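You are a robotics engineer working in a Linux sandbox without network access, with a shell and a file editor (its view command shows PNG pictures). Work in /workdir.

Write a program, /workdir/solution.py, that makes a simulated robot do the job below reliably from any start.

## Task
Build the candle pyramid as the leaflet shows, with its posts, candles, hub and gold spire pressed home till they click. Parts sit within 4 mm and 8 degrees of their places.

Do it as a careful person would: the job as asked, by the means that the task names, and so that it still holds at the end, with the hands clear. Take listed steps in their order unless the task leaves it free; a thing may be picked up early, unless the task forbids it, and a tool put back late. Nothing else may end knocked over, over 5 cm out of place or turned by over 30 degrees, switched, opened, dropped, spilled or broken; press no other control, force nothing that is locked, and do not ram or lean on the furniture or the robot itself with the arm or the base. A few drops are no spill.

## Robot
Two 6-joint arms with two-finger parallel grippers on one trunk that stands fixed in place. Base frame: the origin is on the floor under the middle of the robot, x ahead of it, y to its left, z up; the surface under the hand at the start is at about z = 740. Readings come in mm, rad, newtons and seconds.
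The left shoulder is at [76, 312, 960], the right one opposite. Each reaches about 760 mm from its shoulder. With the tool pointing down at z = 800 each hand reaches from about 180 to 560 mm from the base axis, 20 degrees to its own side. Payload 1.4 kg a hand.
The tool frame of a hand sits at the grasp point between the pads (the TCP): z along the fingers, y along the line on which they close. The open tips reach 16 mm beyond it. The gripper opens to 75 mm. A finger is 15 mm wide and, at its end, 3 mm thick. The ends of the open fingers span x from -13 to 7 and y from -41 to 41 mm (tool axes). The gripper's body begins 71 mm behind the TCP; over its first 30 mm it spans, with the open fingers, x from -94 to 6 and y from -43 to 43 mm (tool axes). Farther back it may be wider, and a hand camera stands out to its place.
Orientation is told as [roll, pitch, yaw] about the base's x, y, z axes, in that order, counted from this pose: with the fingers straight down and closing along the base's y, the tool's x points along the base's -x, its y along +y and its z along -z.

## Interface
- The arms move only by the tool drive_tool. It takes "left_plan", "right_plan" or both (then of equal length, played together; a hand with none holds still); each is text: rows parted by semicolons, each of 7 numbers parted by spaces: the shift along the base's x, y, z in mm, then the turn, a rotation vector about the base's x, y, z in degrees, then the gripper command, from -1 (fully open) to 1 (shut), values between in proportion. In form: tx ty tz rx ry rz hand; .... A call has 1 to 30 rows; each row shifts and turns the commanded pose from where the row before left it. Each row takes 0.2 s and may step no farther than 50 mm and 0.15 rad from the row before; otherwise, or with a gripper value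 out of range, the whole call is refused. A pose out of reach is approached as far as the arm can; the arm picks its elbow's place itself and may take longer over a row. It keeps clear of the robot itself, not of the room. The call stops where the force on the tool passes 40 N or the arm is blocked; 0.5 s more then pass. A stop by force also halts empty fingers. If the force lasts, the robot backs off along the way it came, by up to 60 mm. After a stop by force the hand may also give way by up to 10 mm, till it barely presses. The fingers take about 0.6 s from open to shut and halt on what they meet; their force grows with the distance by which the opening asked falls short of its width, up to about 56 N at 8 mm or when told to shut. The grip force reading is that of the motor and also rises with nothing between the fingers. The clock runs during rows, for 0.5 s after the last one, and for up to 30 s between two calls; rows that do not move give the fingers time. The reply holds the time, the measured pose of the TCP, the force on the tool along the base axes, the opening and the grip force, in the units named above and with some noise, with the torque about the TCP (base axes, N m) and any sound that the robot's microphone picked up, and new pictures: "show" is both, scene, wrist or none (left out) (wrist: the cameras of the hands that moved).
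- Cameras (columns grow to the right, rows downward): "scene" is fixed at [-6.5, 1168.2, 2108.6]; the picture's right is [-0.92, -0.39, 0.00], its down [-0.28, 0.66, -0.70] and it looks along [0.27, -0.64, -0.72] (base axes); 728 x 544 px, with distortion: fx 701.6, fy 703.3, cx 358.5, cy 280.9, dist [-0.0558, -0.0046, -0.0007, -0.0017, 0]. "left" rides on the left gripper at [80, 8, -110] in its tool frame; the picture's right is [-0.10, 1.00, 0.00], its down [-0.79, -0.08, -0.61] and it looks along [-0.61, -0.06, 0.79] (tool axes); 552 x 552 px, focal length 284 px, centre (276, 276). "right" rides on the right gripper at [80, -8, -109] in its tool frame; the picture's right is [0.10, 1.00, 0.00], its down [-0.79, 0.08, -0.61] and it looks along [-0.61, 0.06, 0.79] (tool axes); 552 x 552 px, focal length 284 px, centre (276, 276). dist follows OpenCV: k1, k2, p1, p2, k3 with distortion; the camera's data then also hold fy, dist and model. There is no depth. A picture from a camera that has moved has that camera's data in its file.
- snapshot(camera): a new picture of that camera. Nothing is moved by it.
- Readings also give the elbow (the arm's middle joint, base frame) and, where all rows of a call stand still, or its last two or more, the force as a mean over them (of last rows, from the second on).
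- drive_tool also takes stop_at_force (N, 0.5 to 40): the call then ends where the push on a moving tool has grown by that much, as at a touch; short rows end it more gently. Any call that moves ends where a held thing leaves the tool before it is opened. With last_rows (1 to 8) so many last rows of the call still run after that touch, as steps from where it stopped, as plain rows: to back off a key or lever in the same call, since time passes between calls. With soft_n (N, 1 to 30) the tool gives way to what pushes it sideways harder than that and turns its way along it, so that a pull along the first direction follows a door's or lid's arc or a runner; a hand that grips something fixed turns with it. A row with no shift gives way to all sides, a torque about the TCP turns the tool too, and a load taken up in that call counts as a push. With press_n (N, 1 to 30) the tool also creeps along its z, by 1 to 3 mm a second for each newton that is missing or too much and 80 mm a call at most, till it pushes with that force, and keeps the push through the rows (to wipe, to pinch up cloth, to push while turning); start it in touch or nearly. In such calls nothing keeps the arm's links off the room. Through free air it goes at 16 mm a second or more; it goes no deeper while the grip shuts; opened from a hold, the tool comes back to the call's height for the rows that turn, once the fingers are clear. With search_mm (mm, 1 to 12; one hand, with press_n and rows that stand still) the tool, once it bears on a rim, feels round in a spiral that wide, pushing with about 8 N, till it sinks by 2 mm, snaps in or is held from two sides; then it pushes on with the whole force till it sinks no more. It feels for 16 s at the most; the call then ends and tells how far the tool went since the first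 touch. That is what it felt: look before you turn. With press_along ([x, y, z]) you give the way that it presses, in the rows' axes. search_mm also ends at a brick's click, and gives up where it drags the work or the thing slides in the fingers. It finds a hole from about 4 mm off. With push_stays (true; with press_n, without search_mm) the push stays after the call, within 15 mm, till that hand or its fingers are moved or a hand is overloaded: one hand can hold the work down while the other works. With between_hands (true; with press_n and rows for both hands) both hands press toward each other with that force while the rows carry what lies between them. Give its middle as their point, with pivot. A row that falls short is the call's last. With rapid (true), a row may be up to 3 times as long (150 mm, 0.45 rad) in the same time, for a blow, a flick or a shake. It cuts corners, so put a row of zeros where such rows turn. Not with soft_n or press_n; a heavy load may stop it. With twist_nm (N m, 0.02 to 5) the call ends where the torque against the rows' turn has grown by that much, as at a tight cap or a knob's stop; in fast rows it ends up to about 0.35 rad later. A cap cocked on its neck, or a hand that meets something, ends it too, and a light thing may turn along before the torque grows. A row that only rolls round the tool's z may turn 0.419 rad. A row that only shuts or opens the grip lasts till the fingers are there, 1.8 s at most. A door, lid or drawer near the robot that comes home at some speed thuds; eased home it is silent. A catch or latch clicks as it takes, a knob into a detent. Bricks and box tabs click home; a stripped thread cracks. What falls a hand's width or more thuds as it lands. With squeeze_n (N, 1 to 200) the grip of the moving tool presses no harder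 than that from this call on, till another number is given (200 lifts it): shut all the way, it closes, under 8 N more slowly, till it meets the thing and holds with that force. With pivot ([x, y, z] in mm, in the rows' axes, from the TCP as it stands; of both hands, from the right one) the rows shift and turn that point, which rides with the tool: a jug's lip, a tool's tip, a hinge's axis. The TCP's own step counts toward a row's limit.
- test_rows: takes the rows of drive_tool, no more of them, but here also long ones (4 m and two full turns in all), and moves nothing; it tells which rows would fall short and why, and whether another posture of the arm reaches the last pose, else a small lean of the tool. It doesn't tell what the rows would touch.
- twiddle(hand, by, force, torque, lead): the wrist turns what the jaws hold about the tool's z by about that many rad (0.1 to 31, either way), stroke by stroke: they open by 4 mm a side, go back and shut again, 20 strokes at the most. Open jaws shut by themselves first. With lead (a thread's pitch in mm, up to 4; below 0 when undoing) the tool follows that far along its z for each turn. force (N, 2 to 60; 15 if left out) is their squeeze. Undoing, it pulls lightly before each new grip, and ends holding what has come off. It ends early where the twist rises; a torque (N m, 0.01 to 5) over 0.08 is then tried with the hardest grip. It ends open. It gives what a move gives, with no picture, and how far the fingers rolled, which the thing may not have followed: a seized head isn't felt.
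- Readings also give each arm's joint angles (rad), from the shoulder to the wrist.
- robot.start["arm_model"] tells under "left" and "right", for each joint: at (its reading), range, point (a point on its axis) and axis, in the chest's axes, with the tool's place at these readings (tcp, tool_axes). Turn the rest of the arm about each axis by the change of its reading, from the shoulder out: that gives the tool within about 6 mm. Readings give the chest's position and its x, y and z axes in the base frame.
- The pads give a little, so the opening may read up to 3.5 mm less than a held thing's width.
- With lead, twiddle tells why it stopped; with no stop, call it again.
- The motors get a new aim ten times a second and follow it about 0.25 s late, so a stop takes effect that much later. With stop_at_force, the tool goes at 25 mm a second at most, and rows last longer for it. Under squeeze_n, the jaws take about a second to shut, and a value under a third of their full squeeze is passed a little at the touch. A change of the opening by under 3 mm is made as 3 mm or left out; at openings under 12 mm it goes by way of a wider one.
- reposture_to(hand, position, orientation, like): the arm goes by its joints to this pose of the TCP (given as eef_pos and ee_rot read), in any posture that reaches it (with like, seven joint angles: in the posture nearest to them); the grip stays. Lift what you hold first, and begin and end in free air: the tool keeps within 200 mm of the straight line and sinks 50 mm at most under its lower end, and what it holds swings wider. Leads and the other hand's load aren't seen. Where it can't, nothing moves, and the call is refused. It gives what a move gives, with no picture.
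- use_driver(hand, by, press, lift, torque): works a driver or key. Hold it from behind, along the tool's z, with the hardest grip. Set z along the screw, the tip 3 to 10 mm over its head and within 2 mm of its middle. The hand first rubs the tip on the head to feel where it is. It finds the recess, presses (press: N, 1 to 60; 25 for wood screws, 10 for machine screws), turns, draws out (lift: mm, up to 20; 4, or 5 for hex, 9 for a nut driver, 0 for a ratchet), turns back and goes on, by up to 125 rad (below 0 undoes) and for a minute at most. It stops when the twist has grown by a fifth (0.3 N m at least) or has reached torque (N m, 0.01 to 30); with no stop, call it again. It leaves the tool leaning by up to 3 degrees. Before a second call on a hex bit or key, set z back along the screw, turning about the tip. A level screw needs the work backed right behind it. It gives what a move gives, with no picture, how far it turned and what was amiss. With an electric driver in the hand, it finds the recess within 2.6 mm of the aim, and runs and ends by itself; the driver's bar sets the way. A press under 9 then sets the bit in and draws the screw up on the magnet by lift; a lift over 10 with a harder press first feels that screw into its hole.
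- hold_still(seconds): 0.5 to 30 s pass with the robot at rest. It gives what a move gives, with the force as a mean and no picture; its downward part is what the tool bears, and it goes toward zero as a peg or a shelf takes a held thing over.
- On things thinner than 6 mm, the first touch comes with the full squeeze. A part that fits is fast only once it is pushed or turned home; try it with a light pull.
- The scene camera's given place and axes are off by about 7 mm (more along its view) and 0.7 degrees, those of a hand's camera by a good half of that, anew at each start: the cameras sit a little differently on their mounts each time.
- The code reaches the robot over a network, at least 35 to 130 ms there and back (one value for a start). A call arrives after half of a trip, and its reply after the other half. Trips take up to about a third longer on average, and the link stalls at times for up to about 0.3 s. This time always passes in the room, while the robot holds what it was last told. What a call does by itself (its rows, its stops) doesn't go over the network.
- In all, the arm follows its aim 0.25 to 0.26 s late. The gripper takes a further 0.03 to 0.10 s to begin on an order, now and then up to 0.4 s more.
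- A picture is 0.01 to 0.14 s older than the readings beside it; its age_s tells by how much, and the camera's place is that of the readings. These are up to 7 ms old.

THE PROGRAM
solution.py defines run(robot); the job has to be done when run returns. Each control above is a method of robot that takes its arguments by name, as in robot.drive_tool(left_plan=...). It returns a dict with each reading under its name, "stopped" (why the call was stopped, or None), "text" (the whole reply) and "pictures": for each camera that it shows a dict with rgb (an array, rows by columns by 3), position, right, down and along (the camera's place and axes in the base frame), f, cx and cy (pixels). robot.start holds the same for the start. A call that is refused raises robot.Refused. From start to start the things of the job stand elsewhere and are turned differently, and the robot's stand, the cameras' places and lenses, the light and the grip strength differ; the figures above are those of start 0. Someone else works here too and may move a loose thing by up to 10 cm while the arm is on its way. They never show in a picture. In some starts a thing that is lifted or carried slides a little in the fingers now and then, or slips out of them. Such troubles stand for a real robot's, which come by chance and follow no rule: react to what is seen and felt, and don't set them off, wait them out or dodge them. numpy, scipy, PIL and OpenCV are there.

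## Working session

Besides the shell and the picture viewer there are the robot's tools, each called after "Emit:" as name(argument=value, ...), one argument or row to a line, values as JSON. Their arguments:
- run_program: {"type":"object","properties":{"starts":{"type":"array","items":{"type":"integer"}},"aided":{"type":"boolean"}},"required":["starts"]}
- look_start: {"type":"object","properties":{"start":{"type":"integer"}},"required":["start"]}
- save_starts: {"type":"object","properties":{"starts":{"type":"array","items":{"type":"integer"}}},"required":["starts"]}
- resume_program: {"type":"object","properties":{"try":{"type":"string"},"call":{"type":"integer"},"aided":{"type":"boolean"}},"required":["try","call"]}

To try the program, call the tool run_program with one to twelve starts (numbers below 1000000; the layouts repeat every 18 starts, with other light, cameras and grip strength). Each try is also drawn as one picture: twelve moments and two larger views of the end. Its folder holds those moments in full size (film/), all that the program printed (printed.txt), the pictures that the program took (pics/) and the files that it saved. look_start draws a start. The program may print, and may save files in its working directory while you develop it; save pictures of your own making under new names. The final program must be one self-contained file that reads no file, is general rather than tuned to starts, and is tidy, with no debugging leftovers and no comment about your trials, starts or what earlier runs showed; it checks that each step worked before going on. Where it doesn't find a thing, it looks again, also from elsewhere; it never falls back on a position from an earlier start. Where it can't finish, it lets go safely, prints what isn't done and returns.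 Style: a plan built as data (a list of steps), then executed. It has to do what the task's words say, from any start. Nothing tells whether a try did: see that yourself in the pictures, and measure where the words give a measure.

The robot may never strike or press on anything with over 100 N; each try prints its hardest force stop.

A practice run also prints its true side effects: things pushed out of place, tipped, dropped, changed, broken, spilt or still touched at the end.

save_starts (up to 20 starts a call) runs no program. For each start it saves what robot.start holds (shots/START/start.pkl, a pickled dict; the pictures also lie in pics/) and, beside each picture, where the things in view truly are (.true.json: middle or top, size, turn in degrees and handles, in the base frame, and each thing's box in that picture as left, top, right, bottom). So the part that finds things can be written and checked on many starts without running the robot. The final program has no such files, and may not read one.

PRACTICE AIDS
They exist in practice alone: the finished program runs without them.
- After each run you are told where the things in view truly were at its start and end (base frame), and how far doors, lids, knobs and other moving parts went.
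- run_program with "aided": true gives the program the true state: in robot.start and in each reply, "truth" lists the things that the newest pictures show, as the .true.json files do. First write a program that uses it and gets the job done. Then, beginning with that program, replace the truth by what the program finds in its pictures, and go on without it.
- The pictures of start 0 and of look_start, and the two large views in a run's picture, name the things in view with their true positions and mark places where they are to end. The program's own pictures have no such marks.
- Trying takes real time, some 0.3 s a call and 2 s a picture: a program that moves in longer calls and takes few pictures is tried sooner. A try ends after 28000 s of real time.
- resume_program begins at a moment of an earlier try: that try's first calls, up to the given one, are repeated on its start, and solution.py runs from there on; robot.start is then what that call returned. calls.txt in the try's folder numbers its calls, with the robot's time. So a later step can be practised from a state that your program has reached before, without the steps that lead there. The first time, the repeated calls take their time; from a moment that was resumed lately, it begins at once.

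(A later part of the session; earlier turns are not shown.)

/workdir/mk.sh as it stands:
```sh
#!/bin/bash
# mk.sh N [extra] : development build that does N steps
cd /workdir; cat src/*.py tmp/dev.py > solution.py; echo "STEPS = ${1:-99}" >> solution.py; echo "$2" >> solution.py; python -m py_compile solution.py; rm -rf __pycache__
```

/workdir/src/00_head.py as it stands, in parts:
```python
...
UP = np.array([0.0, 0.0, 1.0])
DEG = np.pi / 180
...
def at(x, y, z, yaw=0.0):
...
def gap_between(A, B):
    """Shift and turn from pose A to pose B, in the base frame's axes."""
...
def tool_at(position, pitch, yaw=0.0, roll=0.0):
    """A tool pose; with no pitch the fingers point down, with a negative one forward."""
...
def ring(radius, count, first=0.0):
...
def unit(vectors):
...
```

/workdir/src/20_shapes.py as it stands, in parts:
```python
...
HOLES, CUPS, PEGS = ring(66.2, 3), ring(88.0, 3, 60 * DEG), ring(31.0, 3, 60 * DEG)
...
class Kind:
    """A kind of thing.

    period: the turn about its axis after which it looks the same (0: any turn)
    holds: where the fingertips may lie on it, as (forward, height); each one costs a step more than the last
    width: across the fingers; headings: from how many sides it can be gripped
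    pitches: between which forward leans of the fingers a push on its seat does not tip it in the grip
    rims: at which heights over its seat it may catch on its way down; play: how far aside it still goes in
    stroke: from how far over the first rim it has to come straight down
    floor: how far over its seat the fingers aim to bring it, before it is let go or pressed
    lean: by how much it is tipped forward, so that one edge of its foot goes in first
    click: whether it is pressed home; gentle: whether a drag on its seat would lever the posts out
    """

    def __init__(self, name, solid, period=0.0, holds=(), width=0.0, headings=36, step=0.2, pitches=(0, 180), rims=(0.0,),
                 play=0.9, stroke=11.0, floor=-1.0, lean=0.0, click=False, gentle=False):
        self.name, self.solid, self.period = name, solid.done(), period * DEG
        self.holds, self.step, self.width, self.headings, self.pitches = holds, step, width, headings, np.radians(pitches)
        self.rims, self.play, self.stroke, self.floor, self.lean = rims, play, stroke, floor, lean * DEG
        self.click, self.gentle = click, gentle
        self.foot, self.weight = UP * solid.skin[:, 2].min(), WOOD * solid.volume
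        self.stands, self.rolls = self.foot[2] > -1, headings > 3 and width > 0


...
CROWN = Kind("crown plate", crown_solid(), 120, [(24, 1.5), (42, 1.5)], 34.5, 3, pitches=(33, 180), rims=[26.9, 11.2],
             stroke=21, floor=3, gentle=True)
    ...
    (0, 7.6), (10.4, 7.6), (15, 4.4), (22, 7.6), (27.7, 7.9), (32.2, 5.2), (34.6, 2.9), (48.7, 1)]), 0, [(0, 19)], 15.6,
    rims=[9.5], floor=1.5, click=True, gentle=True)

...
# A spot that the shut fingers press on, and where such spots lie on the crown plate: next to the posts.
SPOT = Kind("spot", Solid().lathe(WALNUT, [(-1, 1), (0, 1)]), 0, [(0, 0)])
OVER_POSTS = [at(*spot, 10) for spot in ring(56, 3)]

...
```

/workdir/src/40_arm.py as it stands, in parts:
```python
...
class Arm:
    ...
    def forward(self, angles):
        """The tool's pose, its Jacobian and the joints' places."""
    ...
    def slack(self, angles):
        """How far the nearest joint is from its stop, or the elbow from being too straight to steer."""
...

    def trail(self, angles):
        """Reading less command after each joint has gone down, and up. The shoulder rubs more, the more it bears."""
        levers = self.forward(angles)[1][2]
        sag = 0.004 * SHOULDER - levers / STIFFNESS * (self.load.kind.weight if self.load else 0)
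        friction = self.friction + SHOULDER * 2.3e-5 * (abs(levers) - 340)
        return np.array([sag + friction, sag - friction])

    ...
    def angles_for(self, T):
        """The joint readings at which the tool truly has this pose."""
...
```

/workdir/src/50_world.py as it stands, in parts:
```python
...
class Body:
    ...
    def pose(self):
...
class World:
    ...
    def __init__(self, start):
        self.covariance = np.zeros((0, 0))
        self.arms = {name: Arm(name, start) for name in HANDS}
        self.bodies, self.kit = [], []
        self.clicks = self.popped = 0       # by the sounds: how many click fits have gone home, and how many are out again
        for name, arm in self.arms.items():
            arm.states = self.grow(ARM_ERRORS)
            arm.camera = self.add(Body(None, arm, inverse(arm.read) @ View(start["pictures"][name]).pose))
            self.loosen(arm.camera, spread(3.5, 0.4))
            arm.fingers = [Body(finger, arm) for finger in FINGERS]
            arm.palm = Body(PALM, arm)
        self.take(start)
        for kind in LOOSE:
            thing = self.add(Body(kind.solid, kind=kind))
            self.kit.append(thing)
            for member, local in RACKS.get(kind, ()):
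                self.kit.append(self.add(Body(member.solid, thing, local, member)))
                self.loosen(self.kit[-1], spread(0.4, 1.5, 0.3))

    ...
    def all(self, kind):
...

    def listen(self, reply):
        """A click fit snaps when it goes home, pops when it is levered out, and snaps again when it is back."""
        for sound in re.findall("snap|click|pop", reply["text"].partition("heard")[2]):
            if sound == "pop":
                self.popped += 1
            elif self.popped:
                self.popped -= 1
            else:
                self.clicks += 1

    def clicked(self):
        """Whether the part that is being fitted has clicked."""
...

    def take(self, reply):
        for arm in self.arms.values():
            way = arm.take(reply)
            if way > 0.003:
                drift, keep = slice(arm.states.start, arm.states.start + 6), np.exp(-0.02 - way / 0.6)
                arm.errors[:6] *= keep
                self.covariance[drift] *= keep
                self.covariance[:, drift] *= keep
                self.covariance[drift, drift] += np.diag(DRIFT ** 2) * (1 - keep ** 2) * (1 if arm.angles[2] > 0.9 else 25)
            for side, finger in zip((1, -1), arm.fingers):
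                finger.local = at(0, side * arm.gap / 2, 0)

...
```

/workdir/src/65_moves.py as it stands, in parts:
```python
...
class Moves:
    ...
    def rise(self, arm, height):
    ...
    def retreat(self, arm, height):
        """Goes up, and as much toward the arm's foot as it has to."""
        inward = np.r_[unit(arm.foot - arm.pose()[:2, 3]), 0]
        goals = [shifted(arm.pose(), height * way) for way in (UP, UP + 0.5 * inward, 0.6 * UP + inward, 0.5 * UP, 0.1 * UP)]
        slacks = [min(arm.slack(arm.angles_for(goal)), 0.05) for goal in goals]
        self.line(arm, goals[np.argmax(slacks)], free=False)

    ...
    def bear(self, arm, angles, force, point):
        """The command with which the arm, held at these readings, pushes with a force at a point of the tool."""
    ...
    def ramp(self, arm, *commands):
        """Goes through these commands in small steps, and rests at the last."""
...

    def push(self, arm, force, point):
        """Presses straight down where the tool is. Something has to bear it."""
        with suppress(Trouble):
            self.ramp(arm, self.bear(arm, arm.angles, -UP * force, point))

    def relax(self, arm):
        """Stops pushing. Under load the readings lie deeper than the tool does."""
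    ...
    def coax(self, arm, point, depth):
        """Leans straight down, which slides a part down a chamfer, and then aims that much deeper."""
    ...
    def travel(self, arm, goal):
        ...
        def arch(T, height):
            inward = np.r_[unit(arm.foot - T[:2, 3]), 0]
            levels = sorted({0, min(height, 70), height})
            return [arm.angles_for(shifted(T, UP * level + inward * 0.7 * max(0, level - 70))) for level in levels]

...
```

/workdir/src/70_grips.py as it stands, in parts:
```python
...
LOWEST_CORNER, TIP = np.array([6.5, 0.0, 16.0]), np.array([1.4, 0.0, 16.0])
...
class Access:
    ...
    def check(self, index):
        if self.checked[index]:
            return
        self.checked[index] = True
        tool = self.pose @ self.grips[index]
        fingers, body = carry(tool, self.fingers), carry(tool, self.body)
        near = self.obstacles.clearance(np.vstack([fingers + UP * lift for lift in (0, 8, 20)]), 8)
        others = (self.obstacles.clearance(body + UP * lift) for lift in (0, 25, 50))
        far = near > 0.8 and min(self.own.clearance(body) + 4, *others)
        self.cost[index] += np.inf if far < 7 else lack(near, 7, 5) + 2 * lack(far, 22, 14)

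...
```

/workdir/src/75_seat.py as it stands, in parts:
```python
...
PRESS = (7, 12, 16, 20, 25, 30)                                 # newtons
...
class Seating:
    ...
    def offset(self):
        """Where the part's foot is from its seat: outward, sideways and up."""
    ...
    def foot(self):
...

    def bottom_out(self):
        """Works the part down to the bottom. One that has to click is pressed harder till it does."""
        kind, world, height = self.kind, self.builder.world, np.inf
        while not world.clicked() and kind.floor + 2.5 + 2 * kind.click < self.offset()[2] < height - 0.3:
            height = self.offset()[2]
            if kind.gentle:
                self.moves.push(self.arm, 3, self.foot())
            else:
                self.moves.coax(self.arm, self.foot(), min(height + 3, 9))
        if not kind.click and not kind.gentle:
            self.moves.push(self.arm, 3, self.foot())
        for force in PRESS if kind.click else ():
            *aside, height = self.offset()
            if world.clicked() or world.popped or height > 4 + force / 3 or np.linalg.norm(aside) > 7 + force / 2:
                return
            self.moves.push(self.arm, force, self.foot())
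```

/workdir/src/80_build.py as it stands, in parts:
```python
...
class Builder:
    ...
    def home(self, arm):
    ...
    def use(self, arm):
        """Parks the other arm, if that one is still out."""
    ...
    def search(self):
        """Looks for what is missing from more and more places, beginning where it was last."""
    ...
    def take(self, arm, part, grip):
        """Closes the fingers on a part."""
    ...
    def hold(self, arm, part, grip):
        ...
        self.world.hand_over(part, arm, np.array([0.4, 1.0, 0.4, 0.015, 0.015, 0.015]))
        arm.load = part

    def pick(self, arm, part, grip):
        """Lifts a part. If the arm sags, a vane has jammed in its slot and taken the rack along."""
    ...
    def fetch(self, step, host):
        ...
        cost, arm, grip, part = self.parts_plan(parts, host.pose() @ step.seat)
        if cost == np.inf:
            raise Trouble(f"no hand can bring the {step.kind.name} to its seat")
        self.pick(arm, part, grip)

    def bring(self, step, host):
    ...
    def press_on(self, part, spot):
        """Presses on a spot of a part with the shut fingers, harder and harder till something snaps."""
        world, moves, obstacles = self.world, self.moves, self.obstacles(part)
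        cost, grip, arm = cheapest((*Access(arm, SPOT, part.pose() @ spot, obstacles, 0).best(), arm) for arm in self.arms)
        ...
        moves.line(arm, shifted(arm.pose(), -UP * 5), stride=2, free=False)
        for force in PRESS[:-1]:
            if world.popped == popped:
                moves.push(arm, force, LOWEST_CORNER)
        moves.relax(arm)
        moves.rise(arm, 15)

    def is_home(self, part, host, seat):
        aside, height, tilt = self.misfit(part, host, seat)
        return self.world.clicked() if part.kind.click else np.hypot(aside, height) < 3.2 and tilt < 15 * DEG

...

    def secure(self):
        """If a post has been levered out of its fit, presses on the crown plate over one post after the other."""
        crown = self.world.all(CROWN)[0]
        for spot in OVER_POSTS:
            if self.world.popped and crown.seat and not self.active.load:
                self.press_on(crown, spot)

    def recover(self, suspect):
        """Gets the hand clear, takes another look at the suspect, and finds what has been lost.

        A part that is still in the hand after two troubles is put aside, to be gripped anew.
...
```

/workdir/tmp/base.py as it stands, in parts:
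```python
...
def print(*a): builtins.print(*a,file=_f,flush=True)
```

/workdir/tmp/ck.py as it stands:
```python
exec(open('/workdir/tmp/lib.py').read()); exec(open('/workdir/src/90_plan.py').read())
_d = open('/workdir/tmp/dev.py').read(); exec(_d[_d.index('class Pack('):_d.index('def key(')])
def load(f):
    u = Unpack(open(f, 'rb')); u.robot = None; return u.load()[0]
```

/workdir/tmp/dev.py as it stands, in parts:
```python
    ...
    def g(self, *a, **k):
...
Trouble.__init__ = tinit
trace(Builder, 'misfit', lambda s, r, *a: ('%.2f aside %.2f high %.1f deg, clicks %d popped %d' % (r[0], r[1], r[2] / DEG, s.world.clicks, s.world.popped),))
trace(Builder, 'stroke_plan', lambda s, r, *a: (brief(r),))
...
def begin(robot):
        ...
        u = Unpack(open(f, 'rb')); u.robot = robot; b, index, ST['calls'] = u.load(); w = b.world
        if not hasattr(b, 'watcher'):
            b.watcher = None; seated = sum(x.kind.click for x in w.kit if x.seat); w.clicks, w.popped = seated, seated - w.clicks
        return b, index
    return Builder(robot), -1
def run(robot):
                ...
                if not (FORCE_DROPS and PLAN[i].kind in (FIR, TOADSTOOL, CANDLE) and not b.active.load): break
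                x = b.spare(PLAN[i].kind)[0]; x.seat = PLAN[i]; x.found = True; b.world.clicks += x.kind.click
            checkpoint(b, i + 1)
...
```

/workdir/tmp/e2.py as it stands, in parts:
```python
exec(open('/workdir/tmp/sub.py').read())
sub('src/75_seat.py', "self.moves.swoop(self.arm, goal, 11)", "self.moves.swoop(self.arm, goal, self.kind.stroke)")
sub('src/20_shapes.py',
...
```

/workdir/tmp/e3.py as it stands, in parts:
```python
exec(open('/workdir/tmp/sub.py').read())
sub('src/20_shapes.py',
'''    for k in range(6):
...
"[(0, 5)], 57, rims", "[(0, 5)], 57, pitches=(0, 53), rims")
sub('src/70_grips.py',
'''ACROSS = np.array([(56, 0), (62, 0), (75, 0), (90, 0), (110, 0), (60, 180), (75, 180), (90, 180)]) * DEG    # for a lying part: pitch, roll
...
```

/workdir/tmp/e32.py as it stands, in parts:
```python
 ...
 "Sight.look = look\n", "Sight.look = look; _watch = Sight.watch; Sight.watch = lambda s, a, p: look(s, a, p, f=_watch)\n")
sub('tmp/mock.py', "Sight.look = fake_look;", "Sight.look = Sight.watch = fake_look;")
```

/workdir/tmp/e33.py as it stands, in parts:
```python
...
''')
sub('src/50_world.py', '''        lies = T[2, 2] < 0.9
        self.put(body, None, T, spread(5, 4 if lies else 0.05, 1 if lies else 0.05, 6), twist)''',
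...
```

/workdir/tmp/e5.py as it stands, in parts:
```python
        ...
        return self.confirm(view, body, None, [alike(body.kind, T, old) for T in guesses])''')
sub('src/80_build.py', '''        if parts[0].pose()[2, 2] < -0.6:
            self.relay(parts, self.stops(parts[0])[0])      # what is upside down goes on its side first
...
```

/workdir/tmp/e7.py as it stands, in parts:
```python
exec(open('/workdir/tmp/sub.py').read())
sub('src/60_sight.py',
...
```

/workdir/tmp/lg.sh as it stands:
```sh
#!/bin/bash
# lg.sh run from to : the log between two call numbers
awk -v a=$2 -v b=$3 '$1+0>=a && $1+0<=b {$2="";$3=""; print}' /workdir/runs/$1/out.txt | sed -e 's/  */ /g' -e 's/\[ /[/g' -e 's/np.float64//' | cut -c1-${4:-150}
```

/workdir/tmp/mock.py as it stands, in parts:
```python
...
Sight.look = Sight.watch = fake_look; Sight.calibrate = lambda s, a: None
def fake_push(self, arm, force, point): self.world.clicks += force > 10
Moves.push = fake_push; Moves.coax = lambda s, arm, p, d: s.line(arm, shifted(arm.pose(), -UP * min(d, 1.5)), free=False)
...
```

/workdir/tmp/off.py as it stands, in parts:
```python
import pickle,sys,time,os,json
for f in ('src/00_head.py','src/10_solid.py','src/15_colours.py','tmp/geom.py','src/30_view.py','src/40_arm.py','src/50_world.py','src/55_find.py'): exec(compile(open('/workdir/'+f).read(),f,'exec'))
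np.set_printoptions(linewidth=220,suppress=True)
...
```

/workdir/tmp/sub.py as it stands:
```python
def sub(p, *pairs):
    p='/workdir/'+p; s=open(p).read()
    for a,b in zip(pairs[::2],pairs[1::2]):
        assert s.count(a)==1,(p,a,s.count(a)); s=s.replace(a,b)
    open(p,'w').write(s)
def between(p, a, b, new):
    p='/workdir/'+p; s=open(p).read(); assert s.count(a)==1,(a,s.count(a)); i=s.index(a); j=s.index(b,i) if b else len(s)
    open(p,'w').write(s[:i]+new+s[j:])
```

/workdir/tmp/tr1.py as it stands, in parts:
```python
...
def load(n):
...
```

```bash
cd /workdir && cp -r src src_bak_038 && python3 - <<'E'
exec(open('/workdir/tmp/sub.py').read())
sub('src/50_world.py', '''        self.clicks = self.popped = 0       # by the sounds: how many click fits have gone home, and how many are out again
''', '''        self.clicked, self.popped = False, 0    # by the sounds: whether the part last held is home, and how many posts are out
''')
between('src/50_world.py', '    def listen(self, reply):', '    def take(self, reply):', '''    def listen(self, reply):
        """A click fit snaps when it goes home. A post pops when it is levered out, and snaps again when it is back."""
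        for sound in re.findall("snap|click|pop", reply["text"].partition("heard")[2]):
            if sound == "pop":
                self.popped = min(self.popped + 1, len(HOLES))
            elif self.popped:
                self.popped -= 1
            elif any(arm.load and arm.load.kind.click for arm in self.arms.values()):
                self.clicked = True

''')
between('src/75_seat.py', '    def bottom_out(self):', None, '''    def bottom_out(self):
        """Works the part down to the bottom."""
        kind, world, height = self.kind, self.builder.world, np.inf
        while not world.clicked and kind.floor + 2.5 + 2 * kind.click < self.offset()[2] < height - 0.3:
            height = self.offset()[2]
            if kind.gentle:
                self.moves.push(self.arm, 3, self.foot())
            else:
                self.moves.coax(self.arm, self.foot(), min(height + 3, 9))
        if kind.click:
            self.press_home()
        elif not kind.gentle:
            self.moves.push(self.arm, 3, self.foot())

    def press_home(self):
        """Presses harder and harder till the part clicks. A post that was out before is not what snaps now."""
        world = self.builder.world
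        earlier, world.popped = world.popped, 0
        for force in PRESS:
            *aside, height = self.offset()
            if world.clicked or world.popped or height > 4 + force / 3 or np.linalg.norm(aside) > 7 + force / 2:
                break
            self.moves.push(self.arm, force, self.foot(), self.kind.slant)
        world.popped = min(world.popped + earlier, len(HOLES))
''')
sub('src/20_shapes.py', '''    click: whether it is pressed home; gentle: whether a drag on its seat would lever the posts out
''', '''    click: whether it is pressed home; gentle: whether a drag on its seat would lever the posts out
    slant: by how much a push on it has to be aimed toward the arm's foot, to go straight down
''', 'lean=0.0, click=False, gentle=False):', 'lean=0.0, click=False, gentle=False, slant=0.0):',
'self.click, self.gentle = click, gentle', 'self.click, self.gentle, self.slant = click, gentle, slant',
'rims=[9.5], floor=1.5, click=True, gentle=True)', 'rims=[9.5], floor=1.5, click=True, gentle=True, slant=0.09)',
'0, [(0, 0)])\n', '0, [(0, 0)], slant=0.17)\n',
'OVER_POSTS = [at(*spot, 10) for spot in ring(56, 3)]', 'OVER_POSTS = [at(*spot, 10) for spot in ring(56, 3, 120 * DEG)]')
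sub('src/40_arm.py', '''    def trail(self, angles):
''', '''    def inward(self, T):
        """The level direction from a pose to the arm's foot."""
        return np.r_[unit(self.foot - T[:2, 3]), 0]

    def trail(self, angles):
''')
sub('src/65_moves.py', '''        inward = np.r_[unit(arm.foot - arm.pose()[:2, 3]), 0]
''', '''        inward = arm.inward(arm.pose())
''', '''            inward = np.r_[unit(arm.foot - T[:2, 3]), 0]
''', '', 'UP * level + inward * 0.7', 'UP * level + arm.inward(T) * 0.7',
'''    def push(self, arm, force, point):
        """Presses straight down where the tool is. Something has to bear it."""
        with suppress(Trouble):
            self.ramp(arm, self.bear(arm, arm.angles, -UP * force, point))
''', '''    def push(self, arm, force, point, slant=0.0):
        """Presses down where the tool is. Something has to bear it."""
        with suppress(Trouble):
            self.ramp(arm, self.bear(arm, arm.angles, force * (slant * arm.inward(arm.pose()) - UP), point))
''')
sub('src/70_grips.py', 'for lift in (0, 8, 20)]), 8)', 'for lift in (0, 8, 20, 38)]), 8)')
sub('src/80_build.py', '''        arm.load = part

''', '''        arm.load, self.world.clicked = part, False

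''', 'self.world.clicked() if', 'self.world.clicked if',
'''        """Presses on a spot of a part with the shut fingers, harder and harder till something snaps."""
''', '''        """Presses on a spot of a part with the shut fingers, till something snaps. Returns whether a hand got there."""
''', '''        if cost == np.inf:
            return
        self.use(arm)
''', '''        if cost == np.inf:
            return False
        self.use(arm)
''', '''        for force in PRESS[:-1]:
            if world.popped == popped:
                moves.push(arm, force, LOWEST_CORNER)
        moves.relax(arm)
        moves.rise(arm, 15)
''', '''        for force in PRESS[:4]:
            if world.popped == popped:
                moves.push(arm, force, LOWEST_CORNER, SPOT.slant)
        moves.relax(arm)
        moves.rise(arm, 12)
        moves.retreat(arm, 60)
        return True
''')
between('src/80_build.py', '    def secure(self):', '    def recover(self, suspect):', '''    def secure(self):
        """If a post has been levered out of its fit, presses on the crown plate over one post after the other."""
        world, crown, firm = self.world, self.world.all(CROWN)[0], 0
        for spot in OVER_POSTS:
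            if (popped := world.popped) and crown.seat and not self.active.load:
                firm += self.press_on(crown, spot) and world.popped <= popped
        if firm == len(OVER_POSTS):
            world.popped = 0

''')
sub('tmp/dev.py', 's.world.clicks, s.world.popped', 's.world.clicked, s.world.popped',
'''        if not hasattr(b, 'watcher'):
            b.watcher = None; seated = sum(x.kind.click for x in w.kit if x.seat); w.clicks, w.popped = seated, seated - w.clicks
''', '''        w.clicked = False
''', "; b.world.clicks += x.kind.click", "")
sub('tmp/mock.py', 'def fake_push(self, arm, force, point): self.world.clicks += force > 10', 'def fake_push(self, arm, force, point, slant=0): self.world.clicked |= force > 10')
E
cat src/*.py | awk 'length>130'; ./mk.sh 1 "MAX_TROUBLES=24; MAX_CALLS=520; FORCE_DROPS=False"; grep -n "CHECKPOINT" runs/038_start443/out.txt | tail -2; grep -n "CHECKPOINT" runs/038_start444/out.txt | tail -6
```

```text
482:339  558 1069  CHECKPOINT before step 13 call 339 real 1069 s
561:403  647 1214  CHECKPOINT before step 14 call 403 real 1214 s
870:676 1129 2042  CHECKPOINT before step 20 call 676 real 2042 s
920:715 1202 2147  CHECKPOINT before step 21 call 715 real 2147 s
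961:744 1246 2229  CHECKPOINT before step 22 call 744 real 2229 s
994:771 1304 2323  CHECKPOINT before step 23 call 771 real 2323 s
1028:790 1348 2396  CHECKPOINT before step 24 call 790 real 2396 s
1045:804 1369 2432  CHECKPOINT before step 25 call 804 real 2432 s
```

```bash
cd /workdir && python3 - <<'E'
exec(open('/workdir/tmp/sub.py').read())
sub('src/50_world.py', '''            elif any(arm.load and arm.load.kind.click for arm in self.arms.values()):
''', '''            else:
''')
E
./mk.sh 1 "MAX_TROUBLES=24; MAX_CALLS=520; FORCE_DROPS=False"
```

```text
(no output)
```

Emit:
resume_program(
  try="038_start443",
  call=403,
)

```text
start 443: the program ran to its end; ended at 742 s after 63 calls; force stops 0; side effects: none; picture: runs/039_start443/film.png
truly, at the start (base frame, mm): pyramid base middle [501.0, -37.0, 772.0], turned -82.0 degrees; turntable middle [469.0, 172.0, 821.0], turned -99.0 degrees; little fir middle [451.0, 360.0, 767.0], turned -120.0 degrees; little fir middle [463.0, 265.0, 767.0], turned -64.0 degrees; little toadstool middle [332.0, 141.0, 760.0], turned -57.0 degrees; crown plate middle [531.0, -282.0, 745.0], turned -95.0 degrees; fan vane middle [363.0, -258.0, 766.0], turned -10.0 degrees; fan vane middle [355.0, -303.0, 766.0], turned -10.0 degrees; fan vane middle [347.0, -349.0, 766.0], turned -10.0 degrees; fan vane middle [339.0, -394.0, 766.0], turned -10.0 degrees; fan vane middle [331.0, -439.0, 766.0], turned -10.0 degrees; fan vane middle [323.0, -484.0, 766.0], turned -10.0 degrees; turned post middle [634.0, 375.0, 821.0], turned -95.0 degrees; red candle middle [574.0, 380.0, 781.0], turned -95.0 degrees; turned post middle [629.0, 320.0, 821.0], turned -95.0 degrees; red candle middle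 [569.0, 325.0, 781.0], turned -95.0 degrees
truly, at the end (base frame, mm): pyramid base middle [501.0, -37.0, 772.0], turned -82.0 degrees; turntable middle [501.0, -37.0, 844.0], turned -135.0 degrees; little fir middle [531.0, -29.0, 798.0], turned 75.0 degrees; little fir middle [493.0, -67.0, 798.0], turned 7.0 degrees; little toadstool middle [479.0, -15.0, 791.0], turned -66.0 degrees; crown plate middle [517.0, -35.0, 890.0], turned -82.0 degrees; fan vane middle [363.0, -258.0, 766.0], turned -10.0 degrees; fan vane middle [355.0, -303.0, 766.0], turned -10.0 degrees; fan vane middle [347.0, -349.0, 766.0], turned -10.0 degrees; fan vane middle [339.0, -394.0, 766.0], turned -10.0 degrees; fan vane middle [331.0, -439.0, 766.0], turned -10.0 degrees; fan vane middle [323.0, -484.0, 766.0], turned -10.0 degrees; turned post middle [460.0, 15.0, 824.0], turned -138.0 degrees; red candle middle [413.0, -50.0, 797.0], turned -158.0 degrees; turned post middle [566.0, -28.0, 824.0], turned -172.0 degrees; red candle middle [555.0, -107.0, 797.0], turned -131.0 degrees
```

```bash
cd /workdir; tmp/lg.sh 039_start443 0 600 150 | grep -v "look\|WATCH"
```

```text
0 resume /workdir/runs/038_start443/ck_647.9_401_64_1002_520_-41_945.pkl [647.9 400.8 63.5 1001.8 520.2 -40.6 944.9]
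403 === STEP 14 fit the hub
403 press_on crown plate <-28.0 48.5 10.0 p0 h0>
404 travel left <285.0 330.0 1000.0 p14 h0> [0.83 -1.85 -0.49] q3 1.95
405 travel right <465.3 6.1 932.5 p36 h38> [1.09 -1.77 -1.1 ] q3 1.44
408 line <464.7 5.9 908.9 p37 h38> err [2.35 1.61 3.6 ] F [-1.8 -1. 1.3]
409 push 7 F [-0.3 0.1 8.8] gap 0.0
410 push 12 F [0. 0.6 14.1] gap 0.0
411 push 16 F [-1.6 -0.8 17.1] gap 0.0
412 push 20 F [-0.5 0.3 17.8] gap 0.0
413 relax F [0.9 1.3 0. ]
414 line <467.5 5.0 925.3 p37 h38> err [-0.8 0.16 -3.02] F [0.1 0.4 -0.5]
415 line <466.8 5.2 982.3 p36 h38> err [0.48 1.13 -2.91] F [-1.5 -0.7 -0.4]
415 press_on crown plate <-28.0 -48.5 10.0 p0 h0>
416 travel right <480.4 -90.5 931.6 p36 h48> [1.79 0.01 3.43] q3 1.59
419 line <481.0 -91.1 910.5 p37 h48> err [1.4 1.12 1.9 ] F [1.3 0.2 2.3]
420 push 7 F [0.3 0.2 8.1] gap 0.0
421 push 12 F [-1.9 -0.4 14.4] gap 0.0
422 push 16 F [-0.9 -1.6 19.9] gap 0.0
423 push 20 F [-1. 0.6 20.4] gap 0.0
424 relax F [0.7 0.5 -0.1]
425 line <482.0 -91.8 924.5 p37 h47> err [0.99 -0.43 -1.35] F [0.9 0.9 -0.8]
426 line <483.0 -92.2 983.1 p36 h47> err [-0.07 -0.45 -0.84] F [-0.6 -0.5 -0.5]
426 press_on crown plate <56.0 -0.0 10.0 p0 h0>
427 travel right <551.9 -29.9 929.9 p49 h28> [-0.02 -1.42 -0.99] q3 1.48
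430 line <551.5 -30.1 906.7 p49 h28> err [2.44 1.53 3.74] F [0.5 -0.6 0.7]
431 push 7 F [0.7 0. 7.3] gap 0.0
432 !! stopped in row 4 (right hand): the arm was blocked (hand on something outside); the commanded pose is now the measured one
432 TROUBLE the right arm stopped short
432 push 12 F [0.3 -0.1 0.8] gap 0.0
433 !! heard: pop, pop / stopped in row 9 (right hand): the arm was blocked (hand on something outside); the commanded pose is now the measured one
433 TROUBLE the right arm stopped short
433 push 16 F [0.1 -0.1 0. ] gap 0.0
434 !! heard: snap
434 relax F [1.4 1. 0.6]
435 line <561.0 -26.8 924.6 p52 h28> err [-8.04 -4.1 -12.45] F [0.1 -0.1 -0.5]
436 line <553.0 -30.9 972.1 p50 h28> err [-0.35 -0.49 0.33] F [-0.4 -0.4 -1.4]
436 fit fit the hub
436 misfit 435.82 aside -172.27 high 0.0 deg, clicks 0 popped 2
436 pick right hub <-2.7 -4.7 21.7 p37 h59>
436 reach right hub <-2.7 -4.7 21.7 p37 h59> 71.00
437 travel right <497.8 -471.6 807.1 p36 h26> [-0.57 1.42 0.48] q3 1.69
439 line <497.8 -472.4 775.8 p36 h26> err [-0.8 -0.8 1.29] F [-0.2 -0.1 0.6]
441 line <497.8 -472.6 761.8 p36 h26> err [0.75 -0.2 0.9 ] F [-1.1 1. 0.7]
442 grip 0.00 gap 57.0 F [-0.75 0.41 0.35]
443 line <500.6 -474.1 797.0 p37 h26> err [-0.13 0.39 -0.51] F [-0.4 0. -1.1]
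444 seating
445 travel right <501.4 -35.8 970.4 p37 h46> [-0.21 -0.7 0.05] q3 1.22
445 stand_by
446 travel left <385.5 46.2 1015.4 p52 h-36> [0.1 -2.09 -5.56] q3 2.00
449 enter 12 1.50
456 line <500.1 -36.9 942.7 p36 h46> err [-0.75 -0.17 -0.59] F [0.2 0. 0.6] OFF [-1.58 0.43 7.41] tilt 0.2
456 sink 1.50
457 line <499.4 -37.0 936.6 p36 h46> err [0.37 0.24 -0.2 ] F [0.6 -0.2 1.1] OFF [-1.05 0.44 1.72] tilt 0.1
457 bottom_out
458 push 7 F [1.3 -0.5 9.2] gap 57.0 OFF [-0.79 -0.88 0.06] tilt 0.3
459 push 12 F [0.5 -0.6 13.9] gap 57.0 OFF [-0.14 -1.06 -1.24] tilt 0.5
460 !! heard: snap
460 push 16 F [-3.1 -1.3 17.6] gap 57.0 OFF [-2.28 -1.53 -3.41] tilt 0.5
460 let_go right turntable
461 relax F [0.1 0.4 -0.2] OFF [-0.7 -1.24 0.75] tilt 0.4
462 grip 64.50 gap 65.1 F [-0.3 -0.38 -0.37]
463 line <500.1 -38.4 980.1 p36 h45> err [0.01 -0.52 -1.07] F [-0.6 -1. -0.9]
465 misfit 0.43 aside 0.77 high 0.5 deg, clicks 1 popped 2
466 CHECKPOINT before step 15 call 466 real 690 s
```

```bash
cd /workdir && cat > tmp/z46.py <<'E'
exec(open('/workdir/tmp/rep.py').read())
import re
vec=lambda s:np.array([float(x) for x in s.split()])
out=[]
for run in sorted(glob.glob('/workdir/runs/03[3468]*')):
    cks=sorted(glob.glob(run + '/ck_*.pkl'), key=os.path.getmtime)
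    if len(cks)<8: continue
    b=load(cks[7]); w=b.world
    L=open(run+'/out.txt').read().split('\n'); step=''; blocked=0; prevblocked=0
    for i,l in enumerate(L):
        if '=== STEP' in l: step=l.split('STEP')[1].split()[-1]
        if ' press_on ' in l: step='PRESS'
        if ' fit fit the ' in l: step=l.split()[-1]
        m=re.search(r' (pick|let_go) (left|right)',l)
        if m: an=m.group(2)
        m=re.search(r' travel (left|right)',l)
        if m and step=='PRESS': an=m.group(1)
        m=re.search(r' line <(\S+) (\S+) (\S+) p(\d+) h(\S+)>',l)
        if m: P=np.array([float(m.group(k)) for k in (1,2,3,4,5)])
        m=re.search(r'hand \[(.*?)\]',l)
        if m: hand=vec(m.group(1))
        m=re.search(r'stopped in row (\d+).*blocked',l)
        if m: blocked=int(m.group(1))
        m=re.search(r' push (\d+) F \[(.*?)\]',l)
        if m and step in('post','candle','hub','spire','PRESS'):
            F=int(m.group(1)); arm=w.arms[an]; T=tool_at(P[:3],-P[3]*DEG,P[4]*DEG); q=arm.angles_for(T)
            point=LOWEST_CORNER if step=='PRESS' else hand
            arm.load=None
            c=b.moves.bear(arm,q,-UP*F,point); g=gap_between(arm.forward(q)[0],arm.forward(c)[0])
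            if F>=12: out.append((blocked,step,F,vec(m.group(2))[2],np.linalg.norm(g[:3]),np.linalg.norm(g[3:]),c-q,c,arm.slack(c),arm.forward(c)[0][:3,3],os.path.basename(run),l.split()[0]))
        if ' push ' in l: blocked=0
pickle.dump(out,open('tmp/pushes.pkl','wb'))
B=[o for o in out if o[0]]; N=[o for o in out if not o[0]]
for o in B[:45]: print('row',o[0],o[1],o[2],'lag %.0f %.3f'%(o[4],o[5]),o[6].round(3)[1:5],'slack %.2f'%o[8],o[9].round(),o[10][4:],o[11])
print(len(B),len(N))
for k,name in ((4,'pos'),(5,'rot')): print(name,np.sort([o[k] for o in N])[[-60,-30,-10,-3,-1]])
print('joints',np.sort(np.abs([o[6] for o in N]),0)[[-30,-10,-1]].round(3))
E
python3 tmp/z46.py
```

```text
row 2 post 16 lag 133 0.363 [0.11 0.07 0.17 0.07] slack 0.34 [478. -38. 733.] start404 234
row 2 post 16 lag 133 0.372 [0.12 0.07 0.15 0.1 ] slack 0.22 [520. -22. 723.] start406 251
row 2 candle 16 lag 131 0.364 [0.12 0.08 0.15 0.08] slack 0.34 [507.  57. 715.] start406 346
row 4 post 12 lag 119 0.322 [ 0.1   0.07  0.15 -0.05] slack 0.35 [427. -78. 741.] start408 204
row 2 post 16 lag 133 0.358 [0.11 0.07 0.16 0.07] slack 0.33 [504.   5. 726.] start408 229
row 4 post 12 lag 122 0.329 [0.1  0.07 0.14 0.08] slack 0.31 [511. -17. 728.] start409 217
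row 8 post 16 lag 134 0.363 [0.12 0.07 0.16 0.09] slack 0.31 [504. -12. 719.] start409 218
row 3 post 16 lag 132 0.367 [0.12 0.08 0.14 0.12] slack 0.32 [469.   4. 720.] start410 212
row 3 post 12 lag 111 0.292 [ 0.1   0.07  0.13 -0.03] slack 0.35 [410. -79. 734.] start411 208
row 3 post 12 lag 121 0.319 [0.1  0.07 0.14 0.08] slack 0.23 [513. -33. 719.] start411 230
row 8 post 16 lag 133 0.351 [0.12 0.07 0.15 0.08] slack 0.23 [507. -28. 710.] start411 231
row 3 candle 16 lag 128 0.345 [0.12 0.08 0.14 0.05] slack 0.33 [470.  46. 706.] start411 324
row 3 post 12 lag 110 0.293 [ 0.1   0.07  0.12 -0.04] slack 0.32 [423. -73. 740.] start416 206
row 8 post 16 lag 131 0.353 [ 0.12  0.08  0.15 -0.05] slack 0.33 [412. -62. 725.] start416 207
row 4 post 12 lag 112 0.290 [0.1  0.06 0.12 0.08] slack 0.27 [510.   1. 727.] start416 235
row 7 post 16 lag 132 0.346 [0.12 0.08 0.15 0.1 ] slack 0.28 [499.   9. 712.] start416 236
row 2 post 16 lag 132 0.360 [ 0.11  0.08  0.16 -0.07] slack 0.33 [ 388. -115.  736.] start422 205
row 2 post 16 lag 133 0.363 [0.11 0.07 0.17 0.07] slack 0.35 [477. -40. 732.] start422 230
row 2 post 16 lag 133 0.374 [0.12 0.08 0.14 0.13] slack 0.12 [523. -21. 732.] start424 267
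row 3 post 16 lag 132 0.360 [0.12 0.08 0.15 0.11] slack 0.32 [503.  26. 725.] start425 229
row 4 PRESS 12 lag 118 0.330 [0.1  0.07 0.15 0.07] slack 0.34 [539.  32. 807.] start425 503
row 8 PRESS 16 lag 132 0.369 [0.11 0.08 0.17 0.08] slack 0.34 [532.  36. 796.] start425 504
row 4 PRESS 12 lag 119 0.331 [0.1  0.07 0.15 0.07] slack 0.35 [539.  33. 806.] start425 640
row 4 PRESS 12 lag 119 0.331 [0.1  0.07 0.15 0.07] slack 0.35 [538.  33. 806.] start425 749
row 8 PRESS 16 lag 132 0.370 [0.11 0.08 0.17 0.08] slack 0.36 [531.  37. 795.] start425 750
row 4 PRESS 12 lag 119 0.331 [0.1  0.07 0.15 0.07] slack 0.35 [541.  34. 808.] start425 787
row 8 PRESS 16 lag 132 0.370 [0.11 0.08 0.17 0.08] slack 0.35 [534.  38. 797.] start425 788
row 8 PRESS 20 lag 132 0.370 [0.11 0.08 0.17 0.08] slack 0.35 [534.  38. 797.] start425 789
row 8 PRESS 25 lag 132 0.369 [0.11 0.08 0.17 0.08] slack 0.35 [534.  38. 797.] start425 790
row 4 post 12 lag 122 0.328 [0.1  0.07 0.15 0.07] slack 0.33 [512.   0. 738.] start426 213
row 8 post 16 lag 132 0.359 [0.11 0.07 0.16 0.07] slack 0.33 [506.   4. 730.] start426 214
row 3 post 16 lag 131 0.354 [ 0.12  0.08  0.15 -0.03] slack 0.33 [399. -57. 729.] start427 201
row 3 post 12 lag 122 0.329 [0.1  0.07 0.14 0.08] slack 0.30 [512. -18. 724.] start427 227
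row 8 post 16 lag 134 0.362 [0.12 0.07 0.16 0.09] slack 0.31 [506. -13. 715.] start427 228
row 3 post 12 lag 110 0.292 [ 0.1   0.07  0.13 -0.04] slack 0.36 [408. -79. 738.] start429 201
row 8 post 16 lag 130 0.349 [ 0.12  0.08  0.15 -0.04] slack 0.36 [398. -68. 724.] start429 202
row 3 post 12 lag 121 0.317 [0.1  0.07 0.14 0.08] slack 0.23 [513. -33. 720.] start429 223
row 2 post 16 lag 133 0.368 [0.12 0.08 0.16 0.09] slack 0.32 [479. -18. 729.] start433 219
row 3 post 12 lag 109 0.290 [ 0.1   0.07  0.12 -0.04] slack 0.30 [424. -74. 739.] start434 200
row 7 post 16 lag 131 0.351 [ 0.12  0.08  0.15 -0.05] slack 0.31 [413. -63. 724.] start434 201
row 3 post 16 lag 132 0.347 [0.12 0.08 0.15 0.09] slack 0.29 [499.   7. 712.] start434 224
row 3 post 16 lag 128 0.374 [0.1  0.08 0.19 0.01] slack 0.68 [378.  50. 732.] start434 248
row 2 post 16 lag 133 0.381 [0.11 0.07 0.17 0.09] slack 0.37 [504.   2. 729.] start436 230
row 8 post 20 lag 133 0.381 [0.11 0.07 0.17 0.09] slack 0.37 [504.   2. 729.] start436 231
row 4 post 12 lag 127 0.342 [0.1  0.07 0.16 0.06] slack 0.36 [479. -42. 738.] start440 226
71 669
pos [123.56 127.71 130.58 131.96 132.7 ]
rot [0.37 0.37 0.37 0.38 0.38]
joints [[0.   0.12 0.1  0.17 0.11 0.01]
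 [0.   0.13 0.1  0.18 0.13 0.02]
 [0.   0.13 0.1  0.2  0.17 0.03]]
```

```bash
cd /workdir && python3 - <<'E'
import pickle,numpy as np
np.set_printoptions(precision=3,suppress=True,linewidth=200)
out=pickle.load(open('tmp/pushes.pkl','rb'))
print('step F blocked n | lag rot | sh el wr swivel | cmd joints')
import collections
g=collections.defaultdict(list)
for o in out: g[o[1],o[2],bool(o[0])].append(np.r_[o[4],o[5],o[6][1:5],o[7][1:4]])
for k in sorted(g):
    a=np.array(g[k]); print(k,len(a),'min',a.min(0)[:5],'max',a.max(0)[:5])
X=np.array([np.r_[o[4]/1000,o[5],o[6][1:4],abs(o[6][4]),o[6][1]+o[6][2],o[6][1:4].sum()] for o in out]); y=np.array([bool(o[0]) for o in out])
for j,n in enumerate('lag rot sh el wr sw sh+el sum'.split()):
    best=min(((np.sum((X[:,j]>t)!=y)),t) for t in X[:,j]); print(n,best)
E
```

```text
step F blocked n | lag rot | sh el wr swivel | cmd joints
('PRESS', 12, False) 28 min [65.521  0.203  0.075  0.053  0.046] max [99.838  0.297  0.092  0.069  0.139]
('PRESS', 12, True) 12 min [107.688   0.307   0.092   0.07    0.143] max [118.692   0.331   0.101   0.071   0.154]
('PRESS', 16, False) 24 min [83.397  0.26   0.097  0.068  0.057] max [123.852   0.364   0.118   0.087   0.161]
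('PRESS', 16, True) 10 min [126.043   0.369   0.111   0.078   0.165] max [132.021   0.371   0.118   0.086   0.174]
('PRESS', 20, False) 16 min [115.973   0.368   0.118   0.088   0.147] max [127.705   0.376   0.129   0.098   0.166]
('PRESS', 20, True) 3 min [130.562   0.37    0.113   0.079   0.171] max [132.019   0.37    0.113   0.081   0.172]
('PRESS', 25, False) 14 min [117.568   0.373   0.118   0.088   0.147] max [127.706   0.376   0.129   0.099   0.166]
('PRESS', 25, True) 2 min [130.561   0.369   0.113   0.079   0.171] max [132.018   0.369   0.113   0.081   0.172]
('candle', 12, False) 141 min [70.886  0.199  0.071  0.055  0.058] max [112.634   0.312   0.1     0.065   0.162]
('candle', 16, False) 75 min [90.059  0.254  0.093  0.069  0.074] max [130.809   0.375   0.124   0.081   0.204]
('candle', 16, True) 2 min [128.436   0.345   0.115   0.076   0.139] max [130.794   0.364   0.122   0.079   0.154]
('hub', 12, False) 43 min [68.102  0.219  0.075  0.062  0.081] max [92.436  0.282  0.088  0.069  0.125]
('hub', 16, False) 43 min [86.447  0.281  0.097  0.079  0.104] max [117.779   0.365   0.113   0.088   0.163]
('hub', 20, False) 29 min [106.195   0.345   0.109   0.09    0.127] max [120.689   0.376   0.132   0.1     0.167]
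('hub', 25, False) 3 min [117.308   0.373   0.115   0.09    0.16 ] max [120.689   0.374   0.116   0.095   0.167]
('hub', 30, False) 1 min [120.689   0.374   0.116   0.09    0.167] max [120.689   0.374   0.116   0.09    0.167]
('post', 12, False) 127 min [85.457  0.241  0.075  0.059  0.074] max [124.485   0.351   0.106   0.07    0.163]
('post', 12, True) 14 min [108.682   0.29    0.097   0.064   0.122] max [126.663   0.342   0.106   0.07    0.159]
('post', 16, False) 61 min [109.13    0.311   0.097   0.075   0.095] max [132.697   0.375   0.122   0.082   0.197]
('post', 16, True) 26 min [128.152   0.346   0.105   0.073   0.139] max [134.05    0.381   0.122   0.08    0.192]
('post', 20, True) 1 min [133.016   0.381   0.113   0.075   0.171] max [133.016   0.381   0.113   0.075   0.171]
('spire', 12, False) 39 min [71.335  0.234  0.074  0.064  0.09 ] max [91.002  0.293  0.087  0.073  0.141]
('spire', 12, True) 1 min [131.712   0.368   0.097   0.075   0.196] max [131.712   0.368   0.097   0.075   0.196]
('spire', 16, False) 24 min [90.656  0.301  0.096  0.082  0.116] max [114.752   0.374   0.112   0.092   0.182]
('spire', 20, False) 1 min [117.27    0.375   0.119   0.095   0.161] max [117.27    0.375   0.119   0.095   0.161]
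lag (np.int64(40), np.float64(0.130091966142799))
rot (np.int64(69), np.float64(0.3762928557288571))
sh (np.int64(71), np.float64(0.13183227237016026))
el (np.int64(71), np.float64(0.09957130254561108))
wr (np.int64(71), np.float64(0.2037484412280146))
sw (np.int64(71), np.float64(0.1711174669406974))
sh+el (np.int64(71), np.float64(0.22929527024285823))
sum (np.int64(71), np.float64(0.37553732906418535))
```

```bash
cd /workdir && tmp/lg.sh 034_start412 378 396 140 | grep -v "WATCH"; echo; tmp/lg.sh 034_start420 404 421 140 | grep -v "WATCH"; echo; tmp/lg.sh 036_start434 402 412 140 | grep -v WATCH
```

```text
379 look right crown 0.69/160 base 0.79/92 OFF [-0.36 -1.07 27.67] tilt 0.5 hand [27.95 -0.36 4.37]
382 look right crown 0.68/161 base 0.77/89 OFF [-0.08 1.19 29.77] tilt 0.1 hand [28.08 -0.36 4.24]
383 line <504.1 -42.2 928.0 p35 h-13> err [0.89 0.32 1.67] F [-0.3 -0.6 0.7] OFF [0.91 1.05 24.57] tilt 0.0
383 sink 13.20
384 line <505.0 -41.9 924.2 p35 h-13> err [-0.1 0.22 -1.06] F [-0.3 0.7 0.7] OFF [0.98 1.31 18. ] tilt 0.1
385 line <504.8 -41.7 918.3 p35 h-13> err [-0.15 -0.25 0.95] F [0.7 0.8 0.3] OFF [0.65 1.17 14.14] tilt 0.1
385 enter 11.20 3 6
388 look right crown 0.68/142 base 0.77/90 OFF [0.26 -0.24 16.05] tilt 0.2 hand [28.19 -0.4 4.2 ]
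389 !! heard: pop, pop
389 line <505.4 -43.5 912.3 p35 h-13> err [0.69 0.24 2.95] F [1.2 1.6 -0.1] OFF [0.85 -0.43 10.21] tilt 0.2
390 !! heard: snap, snap
392 look right crown 0.68/149 base 0.78/91 OFF [-0.77 0.48 13.35] tilt 0.3 hand [28.23 -0.39 4.07]
393 line <503.8 -43.3 912.2 p35 h-13> err [0.82 0.77 2.26] F [0.4 -0.2 0.7] OFF [0.38 0.74 9.45] tilt 0.3
393 sink 3
394 line <504.6 -42.5 909.0 p35 h-13> err [-0.18 0.23 1.41] F [1. -0.5 0.3] OFF [0.3 1. 5.37] tilt 0.3
394 bottom_out
394 let_go right base
395 relax F [-0.2 -0.4 -0.5] OFF [-0.37 0.79 5.71] tilt 0.4
396 grip 45.10 gap 44.7 F [0.33 0.01 -0.12]

405 look left crown 0.65/152 base 0.80/64 OFF [-0.21 0.37 29.96] tilt 0.2 hand [24.07 0.14 1.39]
406 line <486.1 -53.6 926.4 p44 h-3> err [-0.86 -0.02 -0.54] F [-0.2 0.6 0.5] OFF [-0.86 -0.23 22.39] tilt 0.3
406 sink 13.20
407 line <485.3 -53.6 920.3 p44 h-3> err [0.27 -0.14 0.32] F [0.8 0.4 0.9] OFF [-0.51 -0.17 17.18] tilt 0.2
408 line <485.3 -53.5 916.7 p44 h-3> err [-0.22 0. 1. ] F [0.2 0.6 0.2] OFF [-1.03 -0.3 14.2 ] tilt 0.3
408 enter 11.20 3 6
411 look left crown 0.65/137 base 0.77/86 OFF [0.5 0.86 14.8 ] tilt 0.3 hand [24.14 0.21 1.46]
414 look left crown 0.66/132 base 0.78/86 OFF [-0.06 0.94 15.86] tilt 0.2 hand [24.19 0.23 1.47]
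415 !! heard: pop, pop
415 line <487.0 -53.5 910.8 p44 h-3> err [-0.02 -0.77 2.66] F [0.8 -0.2 1.5] OFF [0.44 0.34 9.86] tilt 0.2
416 !! heard: snap, snap
418 look left crown 0.65/132 base 0.75/86 OFF [0.69 1.46 15.61] tilt 1.0 hand [24.15 0.25 1.13]
421 look left crown 0.66/131 base 0.75/85 OFF [-0.17 0.73 12.13] tilt 0.4 hand [24.24 0.23 1.14]

403 look right crown 0.74/141 base 0.81/90 OFF [0.63 -0.05 13.68] tilt 0.5 hand [25.15 0.02 3.19]
404 line <517.5 -69.5 917.0 p37 h11> err [-0.77 -0.52 -3.72] F [-1.7 -0.2 0.3] OFF [-1.32 -0.13 10.07] tilt 0.4
406 look right crown 0.72/133 base 0.82/90 OFF [-1.16 -0.12 10.58] tilt 0.5 hand [25.32 0.07 3.25]
407 line <516.9 -70.0 910.6 p36 h11> err [0.1 -0.01 1.94] F [-0.7 0. 0.4] OFF [-1.08 -0.18 9.14] tilt 0.5
407 sink 3
408 line <516.9 -70.0 907.1 p36 h11> err [0.61 -0.49 2.97] F [-0.2 0.3 0.5] OFF [-0.79 -0.87 6.64] tilt 0.6
409 line <517.3 -70.6 906.4 p36 h11> err [0.26 0.32 2.09] F [0.2 0.2 1.2] OFF [-0.71 -0.74 5.09] tilt 0.6
409 bottom_out
409 let_go right base
410 !! heard: pop
410 relax F [-0.6 0.6 -1.8] OFF [-1.17 0.14 5.86] tilt 0.7
411 !! heard: snap
411 grip 46.40 gap 46.8 F [0.11 0.23 -0.44]
412 line <516.8 -69.6 954.4 p36 h11> err [-0.06 -0.72 -0.17] F [-0.9 0.1 0.1]
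```

```bash
cd /workdir && cat mk.sh && wc -l src/*.py && ./mk.sh 99 "MAX_TROUBLES=24; MAX_CALLS=1200; FORCE_DROPS=False" && (time python3 tmp/mock.py 0) 2>&1 | tail -30
```

```text
#!/bin/bash
# mk.sh N [extra] : development build that does N steps
cd /workdir; cat src/*.py tmp/dev.py > solution.py; echo "STEPS = ${1:-99}" >> solution.py; echo "$2" >> solution.py; python -m py_compile solution.py; rm -rf __pycache__
   109 src/00_head.py
   108 src/10_solid.py
    19 src/15_colours.py
   133 src/20_shapes.py
   150 src/30_view.py
   144 src/40_arm.py
   211 src/50_world.py
    59 src/55_find.py
   218 src/60_sight.py
   200 src/65_moves.py
   100 src/70_grips.py
   146 src/75_seat.py
   548 src/80_build.py
    33 src/90_plan.py
    30 src/95_run.py
  2208 total
0 calls 399 time 788.7000000000002 real 81.16356205940247

real	1m21.735s
user	1m26.632s
sys	0m0.384s
```

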